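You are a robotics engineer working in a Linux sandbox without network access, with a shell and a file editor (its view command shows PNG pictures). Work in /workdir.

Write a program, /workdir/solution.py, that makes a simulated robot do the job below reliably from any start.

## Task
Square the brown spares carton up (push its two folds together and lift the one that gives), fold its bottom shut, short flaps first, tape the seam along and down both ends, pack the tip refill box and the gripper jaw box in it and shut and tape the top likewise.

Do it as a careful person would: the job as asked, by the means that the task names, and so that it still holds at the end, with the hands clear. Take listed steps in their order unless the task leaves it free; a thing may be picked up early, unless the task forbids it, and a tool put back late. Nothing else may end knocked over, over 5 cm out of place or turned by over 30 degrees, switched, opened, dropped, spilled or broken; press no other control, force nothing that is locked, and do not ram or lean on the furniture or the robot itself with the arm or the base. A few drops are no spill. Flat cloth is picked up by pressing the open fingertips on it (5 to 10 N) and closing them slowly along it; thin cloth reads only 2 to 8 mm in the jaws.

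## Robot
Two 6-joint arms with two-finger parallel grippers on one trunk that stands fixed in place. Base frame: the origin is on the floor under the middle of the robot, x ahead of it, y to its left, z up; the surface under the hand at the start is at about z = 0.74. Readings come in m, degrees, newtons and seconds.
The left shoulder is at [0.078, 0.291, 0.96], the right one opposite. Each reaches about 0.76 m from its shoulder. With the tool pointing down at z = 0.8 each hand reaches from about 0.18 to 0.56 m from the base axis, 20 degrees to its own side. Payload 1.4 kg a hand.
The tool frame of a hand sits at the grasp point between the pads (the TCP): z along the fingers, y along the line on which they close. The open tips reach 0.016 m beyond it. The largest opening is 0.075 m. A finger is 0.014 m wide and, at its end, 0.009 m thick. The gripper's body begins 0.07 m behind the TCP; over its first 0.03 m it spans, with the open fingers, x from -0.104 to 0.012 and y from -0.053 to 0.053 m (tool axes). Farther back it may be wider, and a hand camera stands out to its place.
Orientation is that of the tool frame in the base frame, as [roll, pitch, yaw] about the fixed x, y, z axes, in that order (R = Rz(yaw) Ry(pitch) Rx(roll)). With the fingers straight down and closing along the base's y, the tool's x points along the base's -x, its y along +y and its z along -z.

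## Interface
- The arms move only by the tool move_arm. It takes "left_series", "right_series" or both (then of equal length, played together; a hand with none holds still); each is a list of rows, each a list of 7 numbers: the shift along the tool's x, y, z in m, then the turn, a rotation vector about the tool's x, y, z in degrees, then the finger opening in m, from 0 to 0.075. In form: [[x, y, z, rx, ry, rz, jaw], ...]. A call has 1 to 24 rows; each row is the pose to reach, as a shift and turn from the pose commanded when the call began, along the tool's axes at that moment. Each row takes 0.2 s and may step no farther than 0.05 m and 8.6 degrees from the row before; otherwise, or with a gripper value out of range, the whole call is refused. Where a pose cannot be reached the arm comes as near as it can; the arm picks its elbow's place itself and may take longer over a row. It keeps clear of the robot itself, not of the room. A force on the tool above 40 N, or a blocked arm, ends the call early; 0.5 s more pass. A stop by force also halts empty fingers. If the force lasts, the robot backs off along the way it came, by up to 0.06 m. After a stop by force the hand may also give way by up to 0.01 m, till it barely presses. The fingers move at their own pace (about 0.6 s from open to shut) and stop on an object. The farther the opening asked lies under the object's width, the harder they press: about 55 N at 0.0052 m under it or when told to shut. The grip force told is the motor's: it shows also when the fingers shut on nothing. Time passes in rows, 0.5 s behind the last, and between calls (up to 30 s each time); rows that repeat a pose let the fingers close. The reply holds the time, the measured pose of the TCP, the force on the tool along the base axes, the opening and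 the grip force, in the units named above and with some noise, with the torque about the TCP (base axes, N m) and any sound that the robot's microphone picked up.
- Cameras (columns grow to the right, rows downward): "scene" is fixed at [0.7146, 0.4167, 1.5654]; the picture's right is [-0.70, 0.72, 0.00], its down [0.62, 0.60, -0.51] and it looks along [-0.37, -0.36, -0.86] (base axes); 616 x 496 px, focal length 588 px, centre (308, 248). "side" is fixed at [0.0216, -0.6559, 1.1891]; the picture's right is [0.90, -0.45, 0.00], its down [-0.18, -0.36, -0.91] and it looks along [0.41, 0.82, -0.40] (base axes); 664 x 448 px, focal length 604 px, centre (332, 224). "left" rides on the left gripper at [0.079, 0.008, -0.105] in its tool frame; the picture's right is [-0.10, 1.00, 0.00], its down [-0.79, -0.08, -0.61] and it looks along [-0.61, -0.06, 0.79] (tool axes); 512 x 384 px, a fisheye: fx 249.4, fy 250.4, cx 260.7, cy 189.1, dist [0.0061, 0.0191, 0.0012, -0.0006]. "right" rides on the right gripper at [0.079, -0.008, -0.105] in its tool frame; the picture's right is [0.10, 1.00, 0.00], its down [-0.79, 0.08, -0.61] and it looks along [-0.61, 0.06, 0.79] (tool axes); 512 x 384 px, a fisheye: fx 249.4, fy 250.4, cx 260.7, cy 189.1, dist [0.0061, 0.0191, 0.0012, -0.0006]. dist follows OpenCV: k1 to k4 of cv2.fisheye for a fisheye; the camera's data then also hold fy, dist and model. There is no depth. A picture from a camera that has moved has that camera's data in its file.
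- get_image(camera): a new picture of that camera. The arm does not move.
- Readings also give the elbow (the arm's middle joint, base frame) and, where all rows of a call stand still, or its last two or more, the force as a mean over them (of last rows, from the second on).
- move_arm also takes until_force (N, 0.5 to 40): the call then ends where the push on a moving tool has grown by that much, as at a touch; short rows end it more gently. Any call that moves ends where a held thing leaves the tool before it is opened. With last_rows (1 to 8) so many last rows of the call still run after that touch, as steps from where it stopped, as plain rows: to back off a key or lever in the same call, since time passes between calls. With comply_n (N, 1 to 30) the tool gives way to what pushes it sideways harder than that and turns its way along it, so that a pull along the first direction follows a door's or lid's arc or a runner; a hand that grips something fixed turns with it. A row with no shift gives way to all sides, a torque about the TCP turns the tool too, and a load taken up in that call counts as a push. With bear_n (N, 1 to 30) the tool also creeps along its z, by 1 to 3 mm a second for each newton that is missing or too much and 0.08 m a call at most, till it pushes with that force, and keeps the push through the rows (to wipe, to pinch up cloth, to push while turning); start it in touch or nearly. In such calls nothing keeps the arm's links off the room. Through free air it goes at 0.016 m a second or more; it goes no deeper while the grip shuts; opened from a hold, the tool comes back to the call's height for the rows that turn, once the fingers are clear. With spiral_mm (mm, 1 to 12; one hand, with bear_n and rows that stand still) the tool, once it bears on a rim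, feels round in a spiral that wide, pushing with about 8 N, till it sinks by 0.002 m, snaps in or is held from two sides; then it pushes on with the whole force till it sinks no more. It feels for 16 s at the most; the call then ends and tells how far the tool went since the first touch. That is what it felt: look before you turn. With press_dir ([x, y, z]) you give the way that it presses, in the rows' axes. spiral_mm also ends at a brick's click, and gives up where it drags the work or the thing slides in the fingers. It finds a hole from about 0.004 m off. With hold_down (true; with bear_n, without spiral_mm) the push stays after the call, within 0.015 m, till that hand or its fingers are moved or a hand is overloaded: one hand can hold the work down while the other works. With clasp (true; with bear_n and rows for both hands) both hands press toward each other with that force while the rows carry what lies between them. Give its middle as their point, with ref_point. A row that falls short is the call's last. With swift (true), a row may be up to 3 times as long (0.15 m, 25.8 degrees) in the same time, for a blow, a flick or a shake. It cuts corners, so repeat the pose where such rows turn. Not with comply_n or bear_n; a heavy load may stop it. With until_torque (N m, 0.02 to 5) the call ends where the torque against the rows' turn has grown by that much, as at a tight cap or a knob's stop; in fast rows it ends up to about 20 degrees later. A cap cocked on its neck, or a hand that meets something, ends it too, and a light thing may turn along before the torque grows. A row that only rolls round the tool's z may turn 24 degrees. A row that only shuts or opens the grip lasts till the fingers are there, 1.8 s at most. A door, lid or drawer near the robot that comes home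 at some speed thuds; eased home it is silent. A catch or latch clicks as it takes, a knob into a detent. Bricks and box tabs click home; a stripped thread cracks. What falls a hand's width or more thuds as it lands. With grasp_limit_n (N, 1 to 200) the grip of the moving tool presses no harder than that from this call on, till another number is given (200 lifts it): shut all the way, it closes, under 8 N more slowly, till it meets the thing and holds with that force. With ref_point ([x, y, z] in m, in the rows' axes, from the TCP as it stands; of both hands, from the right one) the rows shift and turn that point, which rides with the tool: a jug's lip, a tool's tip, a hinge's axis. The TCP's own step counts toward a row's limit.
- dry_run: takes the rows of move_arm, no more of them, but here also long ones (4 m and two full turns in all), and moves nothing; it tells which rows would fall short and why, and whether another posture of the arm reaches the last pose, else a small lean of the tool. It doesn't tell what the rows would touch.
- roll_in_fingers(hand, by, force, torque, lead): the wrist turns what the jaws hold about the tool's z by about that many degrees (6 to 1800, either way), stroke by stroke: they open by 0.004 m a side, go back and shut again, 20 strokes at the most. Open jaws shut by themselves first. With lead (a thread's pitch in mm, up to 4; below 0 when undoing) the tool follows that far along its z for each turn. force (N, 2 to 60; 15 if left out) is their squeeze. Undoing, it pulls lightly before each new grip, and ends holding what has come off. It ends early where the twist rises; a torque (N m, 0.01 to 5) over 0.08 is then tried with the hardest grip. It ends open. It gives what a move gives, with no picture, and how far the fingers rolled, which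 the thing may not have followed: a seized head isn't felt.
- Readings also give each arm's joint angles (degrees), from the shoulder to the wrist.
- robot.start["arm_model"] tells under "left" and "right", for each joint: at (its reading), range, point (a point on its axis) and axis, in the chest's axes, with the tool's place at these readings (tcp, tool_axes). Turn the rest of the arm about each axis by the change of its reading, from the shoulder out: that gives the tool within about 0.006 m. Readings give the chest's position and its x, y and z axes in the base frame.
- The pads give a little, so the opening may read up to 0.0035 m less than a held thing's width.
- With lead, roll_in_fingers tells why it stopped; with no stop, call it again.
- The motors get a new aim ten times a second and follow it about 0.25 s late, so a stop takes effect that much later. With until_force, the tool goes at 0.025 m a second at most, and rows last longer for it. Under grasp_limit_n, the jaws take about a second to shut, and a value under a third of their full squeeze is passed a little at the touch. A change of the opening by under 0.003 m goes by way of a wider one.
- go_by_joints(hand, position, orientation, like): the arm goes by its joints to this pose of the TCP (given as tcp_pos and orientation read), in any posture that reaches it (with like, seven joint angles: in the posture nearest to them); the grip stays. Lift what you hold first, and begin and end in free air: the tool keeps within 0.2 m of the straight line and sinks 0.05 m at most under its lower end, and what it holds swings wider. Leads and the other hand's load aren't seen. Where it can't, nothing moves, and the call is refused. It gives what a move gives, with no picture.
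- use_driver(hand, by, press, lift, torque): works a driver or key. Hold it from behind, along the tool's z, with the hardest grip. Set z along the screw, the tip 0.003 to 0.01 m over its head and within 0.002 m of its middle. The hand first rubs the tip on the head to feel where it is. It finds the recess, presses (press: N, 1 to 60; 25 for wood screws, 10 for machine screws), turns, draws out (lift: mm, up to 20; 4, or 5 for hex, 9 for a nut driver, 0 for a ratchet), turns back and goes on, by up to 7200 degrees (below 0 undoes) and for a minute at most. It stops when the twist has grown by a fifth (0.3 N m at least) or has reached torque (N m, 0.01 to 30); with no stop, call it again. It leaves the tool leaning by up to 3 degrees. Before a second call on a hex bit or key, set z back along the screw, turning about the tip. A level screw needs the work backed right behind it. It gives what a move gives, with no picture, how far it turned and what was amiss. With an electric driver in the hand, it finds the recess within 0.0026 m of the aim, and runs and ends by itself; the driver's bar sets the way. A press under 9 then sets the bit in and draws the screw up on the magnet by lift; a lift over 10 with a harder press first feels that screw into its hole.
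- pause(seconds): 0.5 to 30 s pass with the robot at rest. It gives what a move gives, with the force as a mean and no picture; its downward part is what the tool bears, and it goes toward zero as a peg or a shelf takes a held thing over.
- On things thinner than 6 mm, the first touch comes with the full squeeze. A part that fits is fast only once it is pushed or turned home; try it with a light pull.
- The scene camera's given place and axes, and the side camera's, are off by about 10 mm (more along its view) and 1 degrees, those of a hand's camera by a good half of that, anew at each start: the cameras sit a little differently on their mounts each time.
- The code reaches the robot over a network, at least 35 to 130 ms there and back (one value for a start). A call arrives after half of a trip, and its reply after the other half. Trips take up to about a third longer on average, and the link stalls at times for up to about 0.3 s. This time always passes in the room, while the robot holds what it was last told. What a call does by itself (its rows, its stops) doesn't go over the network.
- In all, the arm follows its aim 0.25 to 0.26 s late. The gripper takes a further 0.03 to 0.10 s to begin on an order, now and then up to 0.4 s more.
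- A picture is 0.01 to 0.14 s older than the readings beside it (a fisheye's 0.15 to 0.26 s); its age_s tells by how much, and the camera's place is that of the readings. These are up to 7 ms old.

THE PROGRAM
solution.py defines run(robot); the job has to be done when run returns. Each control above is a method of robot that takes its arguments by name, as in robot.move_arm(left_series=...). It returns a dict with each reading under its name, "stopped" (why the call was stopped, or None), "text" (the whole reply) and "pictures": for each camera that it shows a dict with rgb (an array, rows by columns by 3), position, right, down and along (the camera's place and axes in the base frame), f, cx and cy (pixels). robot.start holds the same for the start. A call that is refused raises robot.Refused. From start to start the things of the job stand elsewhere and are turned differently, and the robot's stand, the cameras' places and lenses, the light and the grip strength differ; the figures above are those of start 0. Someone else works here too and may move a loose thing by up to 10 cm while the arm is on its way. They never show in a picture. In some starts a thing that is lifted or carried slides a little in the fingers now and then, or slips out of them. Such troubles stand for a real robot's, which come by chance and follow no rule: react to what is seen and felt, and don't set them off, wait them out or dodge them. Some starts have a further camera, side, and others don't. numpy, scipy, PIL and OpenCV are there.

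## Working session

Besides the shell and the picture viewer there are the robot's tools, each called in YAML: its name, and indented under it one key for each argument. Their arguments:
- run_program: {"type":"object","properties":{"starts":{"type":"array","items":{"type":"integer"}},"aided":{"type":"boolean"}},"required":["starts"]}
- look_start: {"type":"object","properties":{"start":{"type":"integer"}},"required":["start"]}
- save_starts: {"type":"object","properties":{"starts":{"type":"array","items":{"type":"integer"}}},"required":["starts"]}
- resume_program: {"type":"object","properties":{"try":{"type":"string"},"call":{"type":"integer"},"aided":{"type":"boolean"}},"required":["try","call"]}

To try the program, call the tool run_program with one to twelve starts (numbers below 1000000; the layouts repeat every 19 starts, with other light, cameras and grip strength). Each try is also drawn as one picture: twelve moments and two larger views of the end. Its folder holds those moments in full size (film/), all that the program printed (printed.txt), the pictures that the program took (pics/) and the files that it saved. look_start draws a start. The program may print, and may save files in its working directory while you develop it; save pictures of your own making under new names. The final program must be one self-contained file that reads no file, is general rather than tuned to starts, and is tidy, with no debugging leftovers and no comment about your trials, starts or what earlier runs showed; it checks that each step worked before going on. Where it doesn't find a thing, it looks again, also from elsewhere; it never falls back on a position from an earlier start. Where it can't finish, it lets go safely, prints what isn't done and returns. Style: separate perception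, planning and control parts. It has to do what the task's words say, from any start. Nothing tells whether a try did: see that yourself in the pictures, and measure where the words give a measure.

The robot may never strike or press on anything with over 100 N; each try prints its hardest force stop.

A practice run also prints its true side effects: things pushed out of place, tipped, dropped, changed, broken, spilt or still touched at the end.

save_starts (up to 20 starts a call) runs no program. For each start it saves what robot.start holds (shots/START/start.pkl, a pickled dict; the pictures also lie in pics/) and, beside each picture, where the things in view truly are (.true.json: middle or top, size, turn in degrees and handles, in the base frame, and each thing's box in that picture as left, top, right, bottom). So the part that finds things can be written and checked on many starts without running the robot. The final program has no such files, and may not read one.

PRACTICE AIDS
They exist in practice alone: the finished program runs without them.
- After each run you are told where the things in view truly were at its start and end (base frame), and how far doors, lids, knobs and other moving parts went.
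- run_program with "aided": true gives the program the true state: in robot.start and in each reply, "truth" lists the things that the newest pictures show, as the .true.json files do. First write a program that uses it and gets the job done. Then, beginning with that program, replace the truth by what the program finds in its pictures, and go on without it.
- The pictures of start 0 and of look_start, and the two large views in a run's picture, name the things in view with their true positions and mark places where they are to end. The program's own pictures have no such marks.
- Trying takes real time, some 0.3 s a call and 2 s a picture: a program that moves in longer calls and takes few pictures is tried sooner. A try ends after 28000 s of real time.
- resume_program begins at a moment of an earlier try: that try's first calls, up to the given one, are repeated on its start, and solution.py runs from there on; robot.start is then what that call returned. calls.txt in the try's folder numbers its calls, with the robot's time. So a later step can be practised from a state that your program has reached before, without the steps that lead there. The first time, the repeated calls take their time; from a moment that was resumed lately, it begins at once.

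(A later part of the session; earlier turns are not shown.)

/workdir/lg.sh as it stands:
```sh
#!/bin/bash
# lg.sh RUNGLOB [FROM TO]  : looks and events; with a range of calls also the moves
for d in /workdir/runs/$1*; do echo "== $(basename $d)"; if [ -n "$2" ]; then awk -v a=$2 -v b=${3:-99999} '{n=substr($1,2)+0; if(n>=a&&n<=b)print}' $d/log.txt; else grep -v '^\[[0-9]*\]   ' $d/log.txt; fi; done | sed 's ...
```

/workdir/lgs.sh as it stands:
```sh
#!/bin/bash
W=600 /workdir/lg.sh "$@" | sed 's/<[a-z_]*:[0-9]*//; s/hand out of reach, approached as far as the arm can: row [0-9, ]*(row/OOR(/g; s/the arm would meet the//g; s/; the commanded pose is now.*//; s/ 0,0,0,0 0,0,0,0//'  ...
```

```bash
cd /workdir; cat s/c_perception.py
```

```text
# ======================================================================================================
# Perception
# ======================================================================================================

# Hue and saturation are the angle and the length of (log R/G, log G/B), with the table taken as a grey of 120.
# The contrast is the mix of red, green and blue that falls at the edge of a patch.
Colour = namedtuple('Colour', 'hue saturation brightness contrast')
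ANY = (-np.inf, np.inf)
COLOURS = {'card': Colour((38, 72), (0.31, 1.1), (28, 999), (1, 0, -1)),
           'tape': Colour((42, 72), (0.62, 1.3), (28, 999), (1, 0, -1)),
           'yellow': Colour((74, 105), (0.2, 9), (28, 999), (1, 0, -1)),
           'blue': Colour((-175, -100), (0.18, 9), (28, 999), (-1, 0, 1)),
           'paper': Colour((0, 110), (0.04, 0.25), (160, 999), (0.5, 0.2, 0)),
           'finger': Colour(ANY, (0, 0.25), (0, 85), (-0.3, -0.3, -0.3))}
VEIL_STEP = 4                               # pixels between the rays that trace what hides a thing


def sample(image, pixels):
    """The image's values at a table of pixel positions."""
    return cv2.remap(image, pixels.astype(np.float32), None, cv2.INTER_LINEAR, borderMode=cv2.BORDER_REPLICATE)


def nearest_solid(solids, origin, rays):
    return np.min([np.full(len(rays), np.inf)] + [solid.entry(T, origin, rays) for solid, T in solids], axis=0)


def nearest_sphere(spheres, origin, rays):
    centres = spheres[:, :3] - origin
    along = rays @ centres.T
    chord = spheres[:, 3] ** 2 - (centres ** 2).sum(axis=1) + along ** 2
    return np.where((chord > 0) & (along > 0), along - np.sqrt(abs(chord)), np.inf).min(axis=1)


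def camera_pose(data):
    return pose(axes(data['along'], np.array(data['right'])), data['position'])


class Picture:
    """A picture with its lens, the camera's pose, how well that is known, and where the robot hides the room."""

    def __init__(self, data, T, slack, robot, gains):
        self.data, self.T, self.slack = data, T, np.repeat(slack, 3)
        self.focal = np.array([data['f'], data.get('fy', data['f'])])
        self.centre = np.array([data['cx'], data['cy']])
        self.fisheye = np.r_[data['dist'][::-1], 1] if 'dist' in data else None
        rgb = cv2.GaussianBlur(data['rgb'].astype(np.float32), (0, 0), 0.7) + 3
        self.size = np.array(rgb.shape[1::-1])
        self.grid = np.stack(np.meshgrid(*(np.arange(0, n + VEIL_STEP, VEIL_STEP) for n in self.size)), axis=-1)
        self.veil = self._trace(robot)
        self.gains = self._table_gains(rgb, gains)
        self.rgb = rgb * self.gains
        red, green, blue = cv2.split(self.rgb)
        self.brightness = np.maximum(red, blue)
        self.saturation, hue = cv2.cartToPolar(np.log(red / green), np.log(green / blue), angleInDegrees=True)
        self.hue, self._masks = wrapped(hue), {}

    def _trace(self, robot):
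        rays, origin = self.rays(self.grid.reshape(-1, 2)), self.T[:3, 3]
        robot = robot[length(robot[:, :3] - origin) > robot[:, 3] + 0.028] * [1, 1, 1, 1.2] + [0, 0, 0, 0.004 + self.slack[0]]
        depth = np.minimum(nearest_sphere(robot, origin, rays), nearest_solid(ROBOT_STAND, origin, rays))
        return cv2.erode(np.minimum(depth, 9).reshape(self.grid.shape[:2]), np.ones((3, 3)))

    def _table_gains(self, rgb, last):
        points = np.array(list(product(np.arange(0.22, 0.56, 0.01), np.arange(-0.5, 0.5, 0.01), [TABLE])))
        colours = sample(rgb, self.project(points)[None])[0][self.sees(points)]
        tints = np.log(colours / colours[:, 1:2])
        grey = colours[(abs(tints).max(axis=1) < 0.2) & (colours[:, 1] > 50)]
        return 120 / np.median(grey, axis=0) if len(grey) > 150 else last

    def seen_from(self, T, slack=None):
        """The same picture with another pose of its camera."""
        other = copy.copy(self)
        other.T, other.slack = T, self.slack if slack is None else np.repeat(slack, 3)
        return other

    def project(self, points):
        local = (points - self.T[:3, 3]) @ self.T[:3, :3]
        if self.fisheye is None:
            return local[:, :2] / np.maximum(local[:, 2:], 1e-3) * self.focal + self.centre
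        angle = np.minimum(np.arctan2(length(local[:, :2]), local[:, 2]), 1.7)
        radius = angle * np.polyval(self.fisheye, angle ** 2)
        return unit(local[:, :2]) * radius[:, None] * self.focal + self.centre

    def rays(self, pixels):
        flat = (pixels - self.centre) / self.focal
        if self.fisheye is None:
            return unit(np.c_[flat, np.ones(len(flat))]) @ self.T[:3, :3].T
        angle = radius = length(flat)
        for _ in range(8):
            angle = radius / np.polyval(self.fisheye, angle ** 2)
        return np.c_[unit(flat) * np.sin(angle)[:, None], np.cos(angle)] @ self.T[:3, :3].T

    def sees(self, points, veil=None):
        """Which points lie in the picture and before the veil."""
        pixels = self.project(points)
        inside = ((pixels > 4) & (pixels < self.size - 5)).all(axis=1)
        column, row = np.where(inside, np.round(pixels.T / VEIL_STEP), 0).astype(int)
        return inside & ((self.veil if veil is None else veil)[row, column] > length(points - self.T[:3, 3]))

    def mask(self, colour):
        if colour not in self._masks:
            measures = zip((self.hue, self.saturation, self.brightness), COLOURS[colour])
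            self._masks[colour] = np.float32(np.all([(low <= m) & (m < high) for m, (low, high) in measures], axis=0))
        return self._masks[colour]

    def evidence(self, colour):
        """An image that is 1 on patches of a colour, with the labels on them, and -1 on bare grey."""
        patches = self.mask(colour).astype(np.uint8)
        if colour == 'paper':
            patches = cv2.morphologyEx(patches, cv2.MORPH_CLOSE, np.ones((15, 15)))
        elif colour != 'card':
            joined = cv2.dilate(cv2.medianBlur(patches, 3), np.ones((7, 7)))
            for outline in cv2.findContours(joined, cv2.RETR_EXTERNAL, cv2.CHAIN_APPROX_SIMPLE)[0]:
                cv2.fillConvexPoly(joined, cv2.convexHull(outline), 1)
            patches = cv2.erode(joined, np.ones((7, 7)))
        return np.float32(np.where(patches, 1, np.where((self.saturation < 0.13) & (self.brightness < 165), -1, -0.1)))


def marks_of(thing):
    """The points along all edges of a thing."""
    return np.vstack([apply(T, solid.marks) for solid, T in thing.solids()])


def blends(colour, background):
    """Whether an edge of this colour can't be trusted against that background."""
    return background in (None, colour) or (colour in ('card', 'paper') and background != 'blue')


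def outline(picture, thing, others):
    """The marks of a thing that the picture should show against a background of another colour.

    Gives their numbers, the directions that lead out of the thing at them, and their colours.
    """
    origin, solids = picture.T[:3, 3], thing.solids()
    numbers, points, outward, colours, first = [], [], [], [], 0
    for solid, T in solids:
        facing = solid.normals @ apply(inv(T), origin) > solid.offsets
        rim = np.flatnonzero((facing[solid.mark_faces].sum(axis=1) == 1) & (solid.colour is not None))
        points.append(apply(T, solid.marks[rim]))
        out = unit(np.cross(points[-1] - origin, solid.mark_directions[rim] @ T[:3, :3].T))
        bulge = solid.normals[solid.mark_faces[rim]].sum(axis=1) @ T[:3, :3].T
        outward.append(out * np.sign((out * bulge).sum(axis=1))[:, None])
        numbers.append(first + rim)
        colours += [solid.colour] * len(rim)
        first += len(solid.marks)
    numbers, points, outward, colours = *map(np.concatenate, (numbers, points, outward)), np.array(colours)
    distance = length(points - origin)
    pixel = outward * (distance / picture.focal[0])[:, None]
    inner, near, outer = (unit(points + k * pixel - origin) for k in (-3, 0.2, 4))
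    around = solids_of(others)
    free = picture.sees(points) & (nearest_solid(around, origin, inner) > distance)
    for solid, T in solids + around:
        met = np.minimum(solid.entry(T, origin, near), solid.entry(T, origin, outer))
        blending = np.isin(colours, [colour for colour in COLOURS if blends(colour, solid.colour)])
        free &= np.where(blending, met == np.inf, met > distance - 0.004)
    return numbers[free], outward[free], colours[free]


def find_edges(picture, points, outward, colours, window):
    """Looks across an outline for where its colour ends.

    Gives how many pixels farther out that is (nan if it isn't found), and the pixels that a point's shift
    along each axis is worth.
    """
    pixels = picture.project(points)
    slopes = np.stack([picture.project(points + 1e-5 * axis) - pixels for axis in (X, Y, Z)], axis=2) / 1e-5
    along = np.einsum('nij,nj->ni', slopes, np.cross(outward, points - picture.T[:3, 3]))
    across = unit(np.c_[-along[:, 1], along[:, 0]])
    worth = np.einsum('ni,nij->nj', across, slopes)
    sign = np.sign((worth * outward).sum(axis=1))[:, None]
    steps = np.arange(-window - 3.5, window + 3.6, 0.5)
    lines = pixels[:, None] + (sign * across)[:, None] * steps[None, :, None]
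    fall, own = np.zeros(lines.shape[:2]), np.zeros(lines.shape[:2], bool)
    for colour in set(colours):
        rows = colours == colour
        contrast = sample(picture.rgb, lines[rows]) @ COLOURS[colour].contrast
        fall[rows] = np.roll(contrast, 2, axis=1) - np.roll(contrast, -2, axis=1)
        own[rows] = sample(picture.mask(colour), lines[rows]) > 0.5
    peak = (fall >= np.roll(fall, 1, axis=1)) & (fall > np.roll(fall, -1, axis=1)) & (fall > 7)
    peak &= (np.roll(own, 2, axis=1) | np.roll(own, 5, axis=1)) & ~np.roll(own, -6, axis=1)
    peak &= (abs(steps) <= window) & ((lines > 3) & (lines < picture.size - 4)).all(axis=2)
    best = np.where(peak, fall / (1 + (2 * steps / window) ** 2), 0).argmax(axis=1).clip(1, len(steps) - 2)
    rows = np.arange(len(points))
    before, at, after = (fall[rows, best + k] for k in (-1, 0, 1))
    fine = 0.25 * (before - after) / np.minimum(before - 2 * at + after, -1e-6)
    return np.where(peak[rows, best], steps[best] + fine, np.nan), sign * worth


def camera_effects(picture, points, worth):
    """By how many pixels each point crosses its edge as the camera shifts or turns by its slack."""
    R, levers = picture.T[:3, :3], points - picture.T[:3, 3]
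    return -np.c_[worth @ R, np.radians(np.cross(levers, worth) @ R)] * picture.slack


def robust_step(effects, misses, scales, state):
    """The step that takes up most of the misses, heedless of wild ones, while it keeps the state near zero."""
    step = np.zeros(len(state))
    for relax in (4, 2, 1, 1, 1):
        weights = 1 / ((relax * scales) ** 2 + (misses - effects @ step) ** 2)
        information = effects.T @ (weights[:, None] * effects)
        step = np.linalg.solve(information + np.eye(len(state)), effects.T @ (weights * misses) - state)
    return step, information


Fit = namedtuple('Fit', 'things cameras found expected scatter information')


def fit(pictures, things, freedoms, others=(), reach=0.025):
    """Lays the outlines of things on their edges in the pictures.

    freedoms gives for each thing the names of what may change, with how far each is thought to be off.
    The pose of each camera gives way too, as far as its slack allows.
    """
    pictures = [copy.copy(picture) for picture in pictures]
    spreads = np.concatenate([list(free.values()) for free in freedoms] + [p.slack for p in pictures])
    starts = np.cumsum([0] + [len(free) for free in freedoms] + [6] * len(pictures))
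    guesses, cameras, state = things, [p.T for p in pictures], np.zeros(len(spreads))
    for span in (reach, reach, reach / 2, reach / 4, 0, 0):
        rows, misses, owners, scales = [], [], [], []
        expected = np.zeros(len(things))
        for i, (thing, free) in enumerate(zip(things, freedoms)):
            marks = marks_of(thing)
            motions = [(marks_of(thing.nudged({name: 1e-3 * far})) - marks) / 1e-3 for name, far in free.items()]
            for j, picture in enumerate(pictures, len(things)):
                numbers, outward, colours = outline(picture, thing, [*others, *things[:i], *things[i + 1:]])
                if len(numbers) < 4:
                    continue
                distance = np.median(length(marks[numbers] - picture.T[:3, 3]))
                window = int(np.clip(span * picture.focal[0] / distance, 3, 45))
                miss, worth = find_edges(picture, marks[numbers], outward, colours, window)
                row = np.zeros((len(numbers), len(state)))
                for k, motion in enumerate(motions):
                    row[:, starts[i] + k] = (worth * motion[numbers]).sum(axis=1)
                row[:, starts[j]:starts[j + 1]] = camera_effects(picture, marks[numbers], worth)
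                seen = np.isfinite(miss)
                expected[i] += len(miss)
                rows.append(row[seen])
                misses.append(miss[seen])
                owners.append(np.full(seen.sum(), i))
                scales.append(np.full(seen.sum(), max(0.7, window / 5)))
        if not rows:
            return Fit(guesses, cameras, expected, expected, np.inf, np.zeros((len(state),) * 2))
        rows, misses, owners, scales = map(np.concatenate, (rows, misses, owners, scales))
        step, information = robust_step(rows, misses, scales, state)
        state = state + step
        changes = np.split(state * spreads, starts[1:-1])
        things = [guess.nudged(dict(zip(free, change))) for guess, free, change in zip(guesses, freedoms, changes)]
        for picture, T, change in zip(pictures, cameras, changes[len(things):]):
            picture.T = T @ twist(change)
    found = np.bincount(owners[abs(misses - rows @ step) < 1.5], minlength=len(things))
    scatter = length(spreads[:2] * np.sqrt(np.diag(np.linalg.inv(information + np.eye(len(state))))[:2]))
    return Fit(things, [p.T for p in pictures], found, expected, scatter, information / np.outer(spreads, spreads))


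def search(pictures, thing, others, region, yaws, count=3):
    """Tries a resting thing at all places of a region, turned by each yaw; gives where it covers its colours best."""
    cell, border = 0.005, 64
    xs, ys = (np.arange(low - border * cell, high + border * cell, cell) for low, high in region)
    floor = np.stack(np.meshgrid(xs, ys, indexing='ij'), axis=-1).reshape(-1, 2)
    points, colours = [], []
    for solid, T in thing.solids():
        if solid.colour:
            middle = solid.corners.mean(axis=0)
            for share, every in ((0.92, 3), (0.55, 6)):
                points.append(apply(T, middle + share * (solid.marks[::every] - middle)))
                colours += [solid.colour] * len(points[-1])
    points = np.vstack(points) - thing.T[:3, 3] * [1, 1, 0]
    storey = 0.01 if np.ptp(points[:, 2]) < 0.08 else 0.025
    layers = list(zip(colours, TABLE + storey * np.round((points[:, 2] - TABLE) / storey)))
    maps = {layer: np.zeros((len(xs), len(ys)), np.float32) for layer in layers}
    around = solids_of(others)
    for picture in pictures:
        hidden = nearest_solid(around, picture.T[:3, 3], picture.rays(picture.grid.reshape(-1, 2)))
        veil = np.minimum(picture.veil, hidden.reshape(picture.veil.shape))
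        evidence = {colour: np.where(cv2.resize(hidden.reshape(veil.shape), picture.size) < 9, 0, 1).astype(np.float32)
                    * picture.evidence(colour) for colour in set(colours)}
        for (colour, height), layer in maps.items():
            spots = np.c_[floor, np.full(len(floor), height)]
            values = sample(evidence[colour], picture.project(spots).reshape(*layer.shape, 2))
            layer += values * picture.sees(spots, veil).reshape(layer.shape)
    scores = np.zeros((len(yaws), len(xs) - 2 * border, len(ys) - 2 * border), np.float32)
    for score, yaw in zip(scores, yaws):
        for layer, (i, j) in zip(layers, border + np.round((points @ rot(Z, yaw).T)[:, :2] / cell).astype(int)):
            score += maps[layer][i:i + score.shape[0], j:j + score.shape[1]]
    places = []
    while len(places) < count and scores.max() > 0.15 * len(points):
        k, i, j = np.unravel_index(scores.argmax(), scores.shape)
        places.append(thing.at(pose(rot(Z, yaws[k]) @ thing.T[:3, :3], [xs[i + border], ys[j + border], 0])))
        scores[abs(wrapped(yaws - yaws[k], thing.period)) < 20, max(i - 5, 0):i + 6, max(j - 5, 0):j + 6] = 0
    return places


def locate(pictures, guesses, others, region=None, turn=180):
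    """Finds a thing in the pictures, at one of the guessed poses or else anywhere in a region.

    Gives the thing as it fits best and a verdict: 'seen', 'hidden' if the pictures can't tell, or 'lost'.
    """
    def merit(result):
        """Of fits that look alike, the first is preferred, and then the nearest to a guess of the same posture."""
        T = result.things[0].T
        way = min(length((T - guess.T)[:3, 3]) + length((T - guess.T)[2, :3]) for guess in guesses)
        return 2 * result.found[0] - result.expected[0] - 100 * way + 15 * (result is results[0])

    def share(result):
        return result.found[0] / max(result.expected[0], 1)

    results = [fit(pictures, [guess], [guess.freedoms()], others) for guess in guesses]
    if region is not None and (share(max(results, key=merit)) < 0.75 or max(results, key=merit).found[0] < 25):
        for guess in guesses:
            yaws = np.arange(-min(turn, guess.period / 2), min(turn, guess.period / 2), 6.0)
            results += [fit(pictures, [place], [place.freedoms()], others)
                        for place in search(pictures, guess, others, region, yaws)]
    best = max(results, key=merit)
    if best.found[0] >= 25 and share(best) >= 0.6 and best.scatter < max(0.009, 2 * min(p.slack[0] for p in pictures)):
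        return best.things[0], 'seen'
    return guesses[0], 'lost' if results[0].expected[0] >= 25 and share(results[0]) < 0.6 else 'hidden'


def seen_grasp(picture, mount, thing, grasp):
    """How a hand truly holds a thing, going by the thing's first solid in that hand's picture."""
    solid, T = thing.parts()[0]
    held = Thing(thing.name, [(solid, inv(grasp) @ T)]).at(resting=False)
    result = fit([picture.seen_from(mount, (0.001, 0.2))], [held], [IN_FINGERS], reach=0.015)
    return grasp @ inv(result.things[0].T) if result.found[0] >= max(12, 0.55 * result.expected[0]) else grasp


def in_view(picture, points, solids):
    origin = picture.T[:3, 3]
    return picture.sees(points) & (nearest_solid(solids, origin, unit(points - origin)) > length(points - origin) - 0.012)


def taped_shares(pictures, carton, others):
    """How much tape shows on the left wall, the seam and the right wall; nan where no picture can tell.

    Tape is known as a band of its width whose colour differs from that of the board on both sides of it.
    """
    rim, solids, shares = carton.rim(), solids_of([carton, *others]), []
    pictures = [picture.seen_from(T) for picture, T in zip(pictures, fit(pictures, [carton], [{}], others).cameras)]
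    wall = np.c_[np.full(10, LONG / 2 + BOARD), np.zeros(10), np.linspace(-0.008, -0.03, 10)]
    for line, out in ((wall * [-1, 1, 1], -X), (np.linspace([-0.09, 0, BOARD], [0.09, 0, BOARD], 19), Z), (wall, X)):
        votes = np.full((1 + len(pictures), len(line)), -1)
        lanes = [apply(rim, line + across * Y) for across in np.linspace(-0.042, 0.042, 29)]
        for vote, picture in zip(votes, pictures):
            seen = np.all([in_view(picture, lane, solids) for lane in lanes[::7]], axis=0)
            seen &= unit(picture.T[:3, 3] - lanes[14]) @ rim[:3, :3] @ out > 0.25
            colours = np.log(sample(picture.rgb, np.array([picture.project(lane) for lane in lanes])))
            near, far = colours[4:13] - colours[:9], colours[16:25] - colours[20:]
            steps = (near * far).sum(axis=2) / np.maximum(length(near), length(far)).clip(1e-3)
            vote[seen] = (steps.max(axis=0) > 0.055)[seen]
        votes = votes.max(axis=0)
        shares.append(votes[votes >= 0].mean() if (votes >= 0).mean() > 0.5 else np.nan)
    return np.array(shares)


def shows_inside(picture, carton, box):
    """Whether the box's colour shows within the carton's walls."""
    points = np.array(list(product(np.arange(-0.1, 0.1, 0.002), np.arange(-0.066, 0.066, 0.002), [-0.055])))
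    pixels = picture.project(points := apply(carton.rim(), points))
    return (sample(picture.mask(box.colour), pixels[None])[0] * in_view(picture, points, carton.solids())).mean() > 0.01


Sighting = namedtuple('Sighting', 'camera q T information')
JOINT_SCATTER = np.array([0.15, 0.2, 0.2, 0.4, 0.4, 0.5])
SCENE_SLACK = (0.012, 1.1)


def sight(picture, carton, camera, q=None):
    """Where a camera stands relative to the carton, going by its picture alone; None if that shows too little."""
    result = fit([picture], [carton], [{}], reach=0.04)
    if result.found[0] < max(100 if q is None else 40, 0.7 * result.expected[0]):
        return None
    return Sighting(camera, q, inv(carton.T) @ result.cameras[0], result.information)


# Stretches of an open finger's outline as its own camera sees them, and the side on which the finger ends.
FINGER_EDGES = [((-0.0268, 0.0406, 0.0055), (-0.0434, 0.0406, -0.0205), -Y),
                ((0.0015, 0.0453, 0.0095), (0.0035, 0.0469, -0.0085), Y),
                ((0.0045, 0.0497, -0.0185), (0.0065, 0.0574, -0.0425), Y)]


def sight_fingers(picture, hand):
    """Where a hand's camera sits on the tool, going by the open fingers in a picture whose pose is the mount."""
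    points, outward = [], []
    for (start, end, side), mirror in product(FINGER_EDGES, ([1, 1, 1], [1, -1, 1])):
        points.append(np.linspace(start, end, 10) * mirror)
        out = unit(np.cross(points[-1] - picture.T[:3, 3], points[-1][-1] - points[-1][0]))
        outward.append(out * np.sign(out @ (side * mirror))[:, None])
    points, outward, mount, state = np.vstack(points), np.vstack(outward), picture.T, np.zeros(6)
    for window in (16, 10, 5, 3, 3):
        misses, worth = find_edges(picture, points, outward, np.full(len(points), 'finger'), window)
        seen = np.isfinite(misses)
        effects = camera_effects(picture, points, worth)[seen]
        step, information = robust_step(effects, misses[seen], max(0.7, window / 5), state)
        state = state + step
        picture.T = mount @ twist(state * picture.slack)
    if (abs(misses[seen]) < 1).sum() < 0.7 * len(points):
        return None
    return Sighting(hand, None, picture.T, information / np.outer(picture.slack, picture.slack))


def calibrate(kinematics, mounts, sightings, carton):
    """Finds the errors of the joint readings and the cameras' mounts from sightings of the carton and the fingers.

    Gives the offsets of each arm's joints, the true mount of each camera, and the carton where it truly lies.
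    """
    spreads = np.r_[0.05, 0.05, 5, np.repeat(SCENE_SLACK, 3), np.tile([1.5] * 6 + [0.006] * 3 + [0.5] * 3, 2)]
    weights = []
    for seen in sightings:
        scatter = np.linalg.inv(seen.information + np.diag(np.repeat([0.1, 20.0], 3) ** -2))
        scatter += np.diag(np.repeat([0.0008, 0.1], 3) ** 2)
        if seen.q is not None:
            T = kinematics[seen.camera].forward(seen.q) @ mounts[seen.camera]
            effects = np.array([untwist(inv(T) @ kinematics[seen.camera].forward(seen.q + step) @ mounts[seen.camera])
                                for step in np.diag(JOINT_SCATTER)])
            scatter += effects.T @ effects
        weights.append(np.linalg.cholesky(np.linalg.inv(scatter)).T)

    def unpack(state):
        place, scene, left, left_mount, right, right_mount = np.split(state * spreads, [3, 9, 15, 21, 27])
        errors = {'scene': scene, 'left': left_mount, 'right': right_mount}
        return ({'left': left, 'right': right}, {camera: T @ twist(errors[camera]) for camera, T in mounts.items()},
                pose(rot(Z, place[2]) @ carton.T[:3, :3], carton.T[:3, 3] + [*place[:2], 0]))

    def misses(state):
        offsets, cameras, place = unpack(state)
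        out = [state]
        for seen, weight in zip(sightings, weights):
            T = cameras[seen.camera]
            if seen.q is not None:
                T = inv(place) @ kinematics[seen.camera].forward(seen.q + offsets[seen.camera]) @ T
            elif seen.camera == 'scene':
                T = inv(place) @ T
            miss = weight @ untwist(inv(seen.T) @ T)
            out.append(miss / (1 + miss @ miss / 25) ** 0.25)
        return np.concatenate(out)

    offsets, cameras, place = unpack(least_squares(misses, np.zeros(len(spreads)), ftol=1e-4).x)
    return offsets, cameras, carton.at(place)


class Cameras:
    """Takes pictures, each with the best knowledge of where its camera stands."""

    def __init__(self, robot, arms):
        self.robot, self.arms = robot, arms
        self.told = {name: camera_pose(robot.start['pictures'][name]) for name in ('scene', *HANDS)}
        self.told.update({hand: inv(arm.reading) @ self.told[hand] for hand, arm in arms.items()})
        self.mounts, self.gains = dict(self.told), dict.fromkeys(self.told, np.ones(3, np.float32))
        self.slack = {'scene': SCENE_SLACK, **dict.fromkeys(HANDS, (0.012, 2.5))}

    def take(self, name):
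        """A picture; one from a hand is taken again as long as that hand sways."""
        arm = self.arms.get(name)
        for _ in range(5):
            data = self.robot.get_image(camera=name)['pictures'][name]
            if not arm:
                break
            before = arm.reading
            arm.read_pose(camera_pose(data) @ inv(self.told[name]))
            if np.less(apart(before, arm.reading), (0.002, 0.6)).all():
                break
        T = self.mounts[name]
        robot = np.vstack([each.kinematics.spheres(each.q, each.width) for each in self.arms.values()])
        picture = Picture(data, arm.T @ T if arm else T, self.slack[name], robot, self.gains[name])
        self.gains[name] = picture.gains
        return picture

    def sight_fingers(self, hand, pictures):
        """In the median of many pictures the room blurs away and the fingers stay."""
        data = {**pictures[0].data, 'rgb': np.median([p.data['rgb'] * p.gains for p in pictures], axis=0)}
        nothing = np.array([[0, 0, -9, 0]])
        return sight_fingers(Picture(data, self.mounts[hand], (0.007, 0.5), nothing, np.ones(3, np.float32)), hand)

    def adopt(self, mounts, sighted):
        self.mounts = mounts
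        self.slack.update({name: (0.0015, 0.12) if name == 'scene' else (0.002, 0.5) for name in sighted})
```

```bash
cd /workdir; sed -n 95,311p s/b_models.py
```

```text
        hand = np.vstack([FINGER_SPHERES + out, FINGER_SPHERES - out, PALM_SPHERES])
        links = [(*(P[4] + A[4] * t), r) for t, r in ((0, 0.032), (0.03, 0.032), (-0.07, 0.022))]
        links += [(*(P[3] + A[3] * t), 0.034) for t in (-0.01, 0.01)]
        links += [(*((P[3] + P[4] - A[4] * 0.04) / 2), 0.033)]
        links += [(*(P[3] + (P[2] - P[3]) * t), 0.036) for t in np.linspace(0.15, 1, 7)]
        links += [(*P[2], 0.06)] + [(*(P[1] + (P[2] - P[1]) * t), 0.045) for t in np.linspace(0.8, 0, UPPER_ARM - 1)]
        return np.vstack([placed_spheres(T, hand), links])


class Solid:
    """A convex prism of one colour: a counterclockwise polygon in x and y, drawn out along z."""

    def __init__(self, outline, half_height, colour):
        outline = np.array(outline, float)
        n = len(outline)
        sides = unit(np.roll(outline, -1, axis=0) - outline)
        self.colour = colour
        self.corners = np.vstack([np.c_[outline, np.full(n, z)] for z in (-half_height, half_height)])
        self.half = abs(self.corners).max(axis=0)
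        self.normals = np.vstack([np.c_[sides[:, 1], -sides[:, 0], np.zeros(n)], -Z, Z])
        self.offsets = (self.corners @ self.normals.T).max(axis=0)
        marks = []
        for i in range(n):
            j = (i + 1) % n
            for a, b, faces in ((i, j, (i, n)), (i + n, j + n, (i, n + 1)), (j, j + n, (i, j))):
                edge = self.corners[b] - self.corners[a]
                count = int(round(length(edge) / 0.008))
                marks += [(self.corners[a] + edge * (k + 0.5) / count, unit(edge), faces) for k in range(count)]
        self.marks, self.mark_directions, self.mark_faces = map(np.array, zip(*marks))

    def entry(self, T, origin, rays):
        """How far each ray goes before it meets this solid at pose T."""
        normals = self.normals @ T[:3, :3].T
        room = self.offsets - normals @ (origin - T[:3, 3])
        rate = rays @ normals.T + 1e-12
        enter = np.where(rate < 0, room / rate, 0).max(axis=1)
        leave = np.where(rate > 0, room / rate, np.inf).min(axis=1)
        return np.where(enter < leave, enter, np.inf)


@lru_cache(maxsize=None)
def block(x, y, z, colour=None):
    return Solid([(x / 2, y / 2), (-x / 2, y / 2), (-x / 2, -y / 2), (x / 2, -y / 2)], z / 2, colour)


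def disc(radius, height, colour=None):
    return Solid([(radius * cos(a), radius * sin(a)) for a in range(0, 360, 15)], height / 2, colour)


ROBOT_STAND = [(block(0.326, 0.88, 0.116), pose(p=[0, 0, 0.8])), (block(0.06, 0.06, 0.8), pose(p=[-0.035, 0, 1.2])),
               (block(0.13, 0.13, 0.16), pose(p=[0.07, 0.3, 0.93])),
               (block(0.13, 0.13, 0.16), pose(p=[0.07, -0.3, 0.93]))]
TABLE_TOP = (block(0.9, 2.0, 0.2), pose(p=[0.6, 0, TABLE - 0.1]))
ON_TABLE = {'x': 0.03, 'y': 0.03, 'yaw': 15}                 # the ways in which a thing may be off, and how far
IN_FINGERS = {'x': 0.012, 'y': 0.0015, 'z': 0.007, 'roll': 1, 'pitch': 3, 'yaw': 1}    # in the tool's axes


# How a thing is held: its width between the fingers, the grip's force, its weight and where that acts, and its bulk.
Grip = namedtuple('Grip', 'width force weight balance spheres')


class Thing:
    """Something made of solids, with a pose T and the angles of its hinges."""
    period = 360                            # the turn about the vertical after which it looks the same

    def __init__(self, name, parts, T=np.eye(4), grip=None):
        self.name, self.T, self.grip, self.angles, self.resting = name, T, grip, {}, True
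        self._parts = parts

    def parts(self):
        return self._parts

    def freedoms(self):
        return ON_TABLE

    def solids(self):
        return [(solid, self.T @ T) for solid, T in self.parts()]

    def corners(self):
        return np.vstack([apply(T, solid.corners) for solid, T in self.solids()])

    def at(self, T=None, resting=None, angles=()):
        """A copy at another pose or with other angles; one that rests is set down on the table."""
        other = copy.copy(self)
        other.T = self.T if T is None else T
        other.resting = self.resting if resting is None else resting
        other.angles = {**self.angles, **dict(angles)}
        if other.resting:
            other.T = shifted(other.T, Z * (TABLE - other.corners()[:, 2].min()))
        return other

    def moved(self, place):
        """A copy that stands as before, but at another level frame."""
        return self.at(place @ inv(level(self.T[:3, 3], yaw_of(self.T))) @ self.T)

    def fallen(self):
        """The ways in which it may lie after a fall from where it is."""
        return [self.at(level(self.T[:3, 3], yaw_of(self.T)), resting=True)]

    def nudged(self, steps):
        """A copy that is shifted and turned along the base's axes, and bent, by the named steps."""
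        step = twist(np.array([steps.get(name, 0.0) for name in IN_FINGERS]))
        angles = {name: angle + steps[name] for name, angle in self.angles.items() if name in steps}
        return self.at(pose(step[:3, :3] @ self.T[:3, :3], self.T[:3, 3] + step[:3, 3]), angles=angles)


def solids_of(things):
    return [solid for thing in things for solid in thing.solids()]


LONG, WIDE, BOARD, FLAP, SLOT = 0.21, 0.14, 0.0039, 0.0712, 0.003
WALLS = ('front', 'right', 'back', 'left')
HINGE = {'front': 0.0507, 'back': 0.0507, 'left': 0.0468, 'right': 0.0468}
ENDS = {'upper': 1, 'lower': -1}
FACING = {'front': 'back', 'back': 'front', 'left': 'left', 'right': 'right', 'upper': 'lower', 'lower': 'upper'}
LYING = pose(rot(X, 90))


class Carton(Thing):
    """Axes: x along the long walls to the right wall, y from the front to the back wall, z to the upper end.

    The angle 'wall' lies between the front and the left wall. A flap's angle is 0 in line with its wall
    and 90 when shut. The flat carton lies on its front wall, with the upper end toward the robot.
    """

    def __init__(self):
        super().__init__('carton', None, level(NONE, -90) @ LYING)
        self.angles = {'wall': 2.0, **{flap: 0.0 for flap in product(ENDS, WALLS)}}

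    def parts(self):
        across = X * cos(self.angles['wall']) + Y * sin(self.angles['wall'])
        walls = {'front': (-across * WIDE / 2, X, -Y, LONG), 'back': (across * WIDE / 2, X, Y, LONG),
                 'left': (-X * LONG / 2, across, skew(Z) @ across, WIDE),
                 'right': (X * LONG / 2, across, -skew(Z) @ across, WIDE)}
        parts = []
        for name, (middle, along, out, width) in walls.items():
            parts.append((block(width, 2 * HINGE[name], BOARD, 'card'),
                          pose(axes(out, along), middle + out * BOARD / 2)))
            for end, sign in ENDS.items():
                fold = self.angles[end, name]
                reach = sign * Z * cos(fold) - out * sin(fold)
                face = out * cos(fold) + sign * Z * sin(fold)
                centre = middle + sign * Z * HINGE[name] + reach * FLAP / 2 + face * BOARD / 2
                parts.append((block(width - 2 * SLOT, FLAP, BOARD, 'card'), pose(axes(face, along), centre)))
        return parts

    def freedoms(self):
        if self.angles['wall'] < 5:
            return ON_TABLE
        if abs(self.T[2, 2]) < 0.5:
            return {**ON_TABLE, 'wall': 8}
        end = 'upper' if self.T[2, 2] > 0 else 'lower'
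        return {**ON_TABLE, 'wall': 4, **{(end, name): 8 for name in WALLS if self.angles[end, name] < 75}}

    def flap(self, name):
        return self.angles['upper', name]

    def laid(self, footing, wall):
        """A copy that lies on a footing with its walls at this angle."""
        return self.at(footing @ pose(p=X * cos(wall) * WIDE / 2) @ LYING, angles={'wall': wall})

    def folded(self, **flaps):
        """A copy with the named upper flaps at other angles."""
        return self.at(angles={('upper', name): angle for name, angle in flaps.items()})

    def renamed(self):
        """The same carton with upper and lower, and front and back, exchanged."""
        angles = {(FACING[end], FACING[name]): self.angles[end, name] for end, name in product(ENDS, WALLS)}
        return self.at(self.T @ pose(rot(X, 180)), angles={'wall': 180 - self.angles['wall'], **angles})

    def footing(self):
        """Of a lying carton: a level frame on the table under the middle of the front wall."""
        middle = self.T[:3, 3] - self.T[:3, 0] * cos(self.angles['wall']) * WIDE / 2
        return level([*middle[:2], TABLE], yaw_of(self.T))

    def rim(self):
        """Of a standing carton: a level frame on its axis at the height of the upper long hinges."""
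        return level(self.T[:3, 3] + Z * HINGE['front'], yaw_of(self.T))


class Box(Thing):
    period = 180

    def __init__(self, name, size, colour):
        spheres = np.array([(x, 0, 0, 0.03) for x in np.linspace(-1, 1, 4) * (size[0] / 2 - 0.015)])
        super().__init__(name, [(block(*size, colour), np.eye(4))], grip=Grip(size[1], 25, 1.0, NONE, spheres))
        self.size, self.colour = np.array(size), colour

    def fallen(self):
        flat, = super().fallen()
        return [flat, Box(self.name, self.size[[0, 2, 1]], self.colour).at(flat.T)]


ROLLER = 0.0125                             # radius of the tape gun's roller
HANDLE, HANDLE_WAY = np.array([0.001, 0.2325, -0.002]), unit([-0.132, 0.991, 0])
GUN_SPHERES = np.array(
    [(0, 0, z, 0.013) for z in (-0.018, 0, 0.018)] + [(0.024, 0.014, z, 0.006) for z in (-0.022, 0, 0.022)]
    + [(0.044 + 0.036 * cos(a), 0.113 + 0.036 * sin(a), z, 0.018) for a in range(0, 360, 45) for z in (-0.011, 0.011)]
    + [(0.007, y, z, 0.014) for y in (0.03, 0.06) for z in (-0.016, 0.016)]
    + [(0, y, 0, 0.018) for y in np.linspace(0.17, 0.28, 6)])


def tape_gun():
    """Axes: the origin in the roller, x to the side where the tape trails, y to the handle, z along the roller."""
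    return Thing('tape gun', [
        (disc(0.054, 0.0495, 'tape'), pose(p=[0.044, 0.113, 0])),
        (disc(0.037, 0.002, 'blue'), pose(p=[0.044, 0.113, 0.026])),
        (block(0.131, 0.0195, 0.0285, 'blue'), pose(axes(Z, HANDLE_WAY), HANDLE)),
        (block(0.044, 0.06, 0.058), pose(p=[0.008, 0.016, 0])),
        (block(0.03, 0.03, 0.048), pose(p=[0.02, 0.06, 0]))],
        grip=Grip(0.022, 200, 4.3, np.array([0.035, 0.125, 0]), GUN_SPHERES))


def leaflet():
    """A printed sheet that leans back on its stand. Axes: x along its foot, y to its back."""
    return Thing('leaflet', [(block(0.42, 0.306, 0.002, 'paper'), pose(rot(X, 60), [0, -0.02, 0.1325])),
                             (block(0.40, 0.08, 0.18), pose(p=[0, 0.055, 0.09]))], level(NONE, -90))
```

```bash
cd /workdir; C=200 ./lgs.sh 065_start9 715 865
```

```text
== 065_start9
[716] go:142 r e[-2 -3 -2] w50 F[0 0 1] 
[719] L72 confirm:82 tape gun seen 124/148 s2.9 0s [255 -494 769] y0 err [-8 -5 0] 0.5
[720] pick:151 r e[-8 -5 -1] w50 F[-1 0 1] 
[721] pick:154 r e[0 -2 -2] w50 F[0 1 -1] 
[722] pick:154 r e[3 0 0] w50 F[0 0 -1] 
[723] pick:154 r e[1 -1 1] w50 F[-1 -1 -1] 
[724] pick:155 r e[1 0 1] w22 F[0 0 0] 
[725] pick:160 r e[3 3 -1] w22 F[1 0 -5] 
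[726] INTERRUPTED go:142 stopped in row 7 (right hand): the held thing left the tool
[726] go:142 r e[0 0 0] w0 F[1 -1 0] 
[728] back_off:224 l e[0 0 0] w0 F[0 0 0] r e[-6 -6 -2] w0 F[2 0 0] 
[729] view:58 l e[1 0 -2] w0 F[-1 0 0] 
[730] view:58 r e[-5 -3 4] w0 F[-1 1 -2] 
[733] L73 find:69 tape gun seen 142/168 s3.4 10s [222 -492 769] y-5 err [-1 -4 0] 0.1
[734] go:142 r e[-15 -17 1] w50 F[1 0 1] 
[738] L74 confirm:82 tape gun seen 124/159 s3.0 0s [218 -491 769] y-5 err [-6 -4 0] 0.1
[739] pick:151 r e[-1 -46 34] w50 F[-3 4 24] 
[739] INTERRUPTED pick:153 the fingers met the tape gun
[741] back_off:224 l e[5 -3 0] w0 F[-1 0 0] r e[1 -48 34] w50 F[-6 6 25] 
[742] back_off:227 r e[-5 -17 6] w50 F[-1 0 -2] 
[743] view:58 r e[-3 -4 5] w50 F[-1 1 -1] 
[746] L75 find:69 tape gun seen 131/156 s3.5 1s [239 -509 769] y-6 err [-1 -4 0] 0.1
[747] go:142 r e[-14 -17 0] w50 F[0 0 1] 
[751] L76 confirm:82 tape gun seen 122/155 s3.0 0s [235 -508 769] y-6 err [-5 -3 0] 0.2
[752] pick:151 r e[-18 -21 4] w50 F[0 1 1] 
[753] pick:154 r e[-15 -15 0] w50 F[-2 -1 1] 
[754] pick:154 r e[-2 -3 0] w50 F[-1 0 0] 
[755] pick:154 r e[-4 -1 0] w50 F[-1 -1 0] 
[756] pick:155 r e[-2 1 0] w22 F[-2 -2 3] 
[757] pick:160 r e[-11 -6 1] w22 F[0 0 -4] 
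[758] INTERRUPTED go:142 stopped in row 8 (right hand): the held thing left the tool
[758] go:142 r e[0 0 0] w0 F[2 0 0] 
[760] back_off:224 l e[0 0 0] w0 F[0 0 1] r e[-4 -2 1] w0 F[2 0 0] 
[761] view:58 l e[-1 0 0] w0 F[2 0 0] 
[762] view:58 r e[-1 -2 14] w0 F[0 0 0] | [425 -33 792] y-34 r1 p-0 w92 51,97,50,88
[765] L77 find:69 tape gun seen 149/190 s3.7 12s [182 -503 769] y-21 err [-6 -6 0] 0.2
[766] go:142 r e[-15 -7 1] w50 F[-1 0 0] | [426 -33 792] y-34 r0 p0 w92 51,96,50,88
[769] L78 confirm:82 tape gun seen 117/148 s3.0 0s [183 -502 769] y-21 err [-5 -5 0] 0.5
[770] pick:151 r e[-18 -31 32] w50 F[-3 7 30] 
[770] INTERRUPTED pick:153 the fingers met the tape gun
[772] back_off:224 l e[-5 2 -1] w0 F[1 0 0] r e[-15 -34 33] w50 F[-3 8 29] 
[773] back_off:227 r e[-10 -10 7] w50 F[-1 -1 0] 
[774] view:58 r e[-6 -1 2] w50 F[-1 1 0] 
[777] L79 find:69 tape gun seen 114/133 s4.0 0s [197 -519 769] y-21 err [0 -3 0] 0.6
[778] go:142 r e[-16 -9 2] w50 F[0 0 2] 
[781] L80 confirm:82 tape gun seen 137/153 s3.0 0s [191 -520 769] y-21 err [-6 -4 0] 0.7
[782] pick:151 r e[-13 -33 33] w50 F[-3 9 28] 
[782] INTERRUPTED pick:153 the fingers met the tape gun
[784] back_off:224 l e[-6 2 -1] w0 F[1 0 0] r e[-13 -33 33] w50 F[-4 8 28] 
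[785] back_off:227 r e[-8 -10 6] w50 F[-1 -1 0] 
[786] view:58 r e[-5 0 3] w50 F[0 0 -1] 
[789] L81 find:69 tape gun seen 108/123 s4.2 1s [206 -541 769] y-20 err [-2 -7 0] 0.4
[790] go:142 r e[-16 -7 2] w50 F[0 0 0] 
[794] L82 confirm:82 tape gun seen 131/154 s3.1 0s [203 -539 769] y-20 err [-6 -5 0] 0.5
[795] pick:151 r e[-21 -11 4] w50 F[1 0 1] 
[796] pick:154 r e[-17 -10 -2] w50 F[-2 0 1] 
[797] pick:154 r e[-2 -3 0] w50 F[0 0 0] 
[798] pick:154 r e[-4 1 0] w50 F[-1 -1 0] 
[799] pick:155 r e[-2 1 1] w22 F[-1 -2 1] 
[800] pick:160 r e[-9 1 1] w22 F[0 1 -4] 
[801] go:142 r e[-12 7 -11] w22 F[1 0 -3] 
[802] tape:572 r e[-13 8 -9] w22 F[0 0 -2] 
[803] L83 measure_grasp:166 grasp 17/25 [-1.8 -1.1 0.4 0.1 0.6 -0.7]
[804] approach:268 l e[2 0 -1] w69 F[-2 2 0] 
[805] approach:269 r e[-8 9 -10] w22 F[0 0 -4] 
[806] approach:269 l e[3 -2 0] w69 F[-1 1 -1] r e[-5 5 -8] w22 F[-3 0 -5] 
[807] approach:269 l e[-2 0 0] w69 F[-1 1 0] r e[0 0 1] w22 F[-3 -1 -5] 
[810] L84 confirm:82 carton seen 155/171 s2.4 1s [426 -37 795] y-34 up1.0 w91 52,97,51,84 90,97,90,99 err [0 -3 2] 0.6 truew92 51,96,50,88 90,90,90,90
[811] tape:577 l e[-8 2 -5] w37 F[-1 1 21] | [424 -33 792] y-33 r-0 p0 w92 90,96,90,90
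[814] L85 confirm:82 carton seen 150/152 s2.3 0s [421 -34 795] y-33 up1.0 w91 90,97,90,84 90,97,90,99 err [-2 -1 2] 0.0 truew92 90,96,90,90 90,90,90,90
[815] tape:582 r e[-10 1 -5] w22 F[1 0 -3] 
[816] tape:583 r e[-5 2 -4] w22 F[7 -3 -5] heard: rip 
[817] tape:584 r e[-4 1 -6] w22 F[6 -4 -6] heard: rip | [424 -33 792] y-33 r0 p0 w92 90,96,90,90
[818] tape:587 r e[-15 4 -14] w22 F[4 0 3] heard: rip, rip | [424 -33 792] y-33 r0 p0 w92 90,96,90,91
[819] tape:590 l e[-6 1 -3] w37 F[-1 2 9] | [424 -33 792] y-33 r-0 p0 w92 90,96,90,91
[820] tape:591 l e[-1 -2 -4] w37 F[2 -1 2] 
[821] tape:592 l e[-4 1 -1] w0 F[-3 1 0] 
[823] tape:593 r e[-29 2 -24] w22 F[0 0 -4] heard: rip, rip | [424 -33 792] y-33 r-0 p-0 w92 90,96,90,90
[824] tape:594 l e[-1 1 -3] w0 F[0 0 0] 
[825] tape:595 l e[0 4 -11] w0 F[1 0 16] 
[826] tape:596 r e[-7 -14 -10] w22 F[-2 3 -6] | [424 -33 792] y-33 r-0 p0 w92 90,96,90,90
[827] tape:598 r e[-10 -14 -13] w22 F[-3 2 -3] 
[828] tape:601 r e[-11 -13 -10] w22 F[-2 3 -5] 
[829] tape:601 r e[-10 -11 -8] w22 F[0 3 -5] heard: snap 
[830] tape:605 r e[-18 -5 -8] w22 F[1 -3 -4] 
[831] tape:606 l e[-2 4 -7] w0 F[2 -1 0] | [424 -33 792] y-33 r-0 p-0 w92 90,96,90,90
[833] tape:607 l e[-3 2 -3] w0 F[-2 1 -1] 
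[834] tape:608 r e[-10 2 -10] w22 F[-2 -1 -6] 
[835] go:142 r e[-15 -7 -1] w22 F[1 0 -3] 
[836] put:181 r e[-20 -9 1] w22 F[0 0 -3] 
[837] put:182 r e[-14 -6 -4] w22 F[0 1 -4] 
[838] put:182 r e[-6 -3 -1] w22 F[-1 0 -3] 
[839] put:182 r e[-7 -4 1] w22 F[-2 -1 -3] 
[840] put:183 r e[-20 -12 3] w22 F[0 1 -2] 
[841] release:173 r e[-20 -13 1] w22 F[-1 2 2] 
[842] release:174 r e[-20 -13 1] w47 F[0 0 1] 
[843] put:186 r e[-9 -9 6] w47 F[0 0 0] 
[846] L86 find:69 tape gun seen 145/172 s3.0 1s [237 -496 769] y-1 err [-1 -4 0] 0.5
[847] view:58 l e[-4 0 -3] w0 F[0 0 2] 
[848] view:58 r e[-14 -2 -7] w47 F[-3 1 0] 
[851] L87 find:69 carton seen 236/254 s2.0 1s [424 -34 795] y-34 up1.0 w91 90,97,90,84 90,97,90,99 err [0 0 2] 0.4 truew92 90,96,90,90 90,90,90,90
[851] tape [0. 100. 100.]
[852] view:58 l e[-4 1 -2] w0 F[2 -1 1] 
[853] view:58 r e[-13 -3 -11] w47 F[3 -1 1] 
[856] L88 find:69 carton seen 474/507 s1.4 1s [424 -33 795] y-34 up1.0 w91 90,97,90,84 90,97,90,99 err [0 0 2] 0.2 truew92 90,96,90,90 90,90,90,90
[856] tape [0. 100. 100.]
[857] view:58 l e[3 0 -1] w0 F[-1 1 -1] 
[858] view:58 r e[-18 1 -9] w47 F[-3 -1 0] 
[861] L89 find:69 carton seen 700/751 s1.1 1s [424 -34 795] y-34 up1.0 w91 90,97,90,84 90,97,90,99 err [0 -1 2] 0.2 truew92 90,96,90,90 90,90,90,90
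[861] tape [0. 100. 100.]
[861] INTERRUPTED check_tape:630 the tape did not take everywhere
[861] END 1537s cpu 337
```

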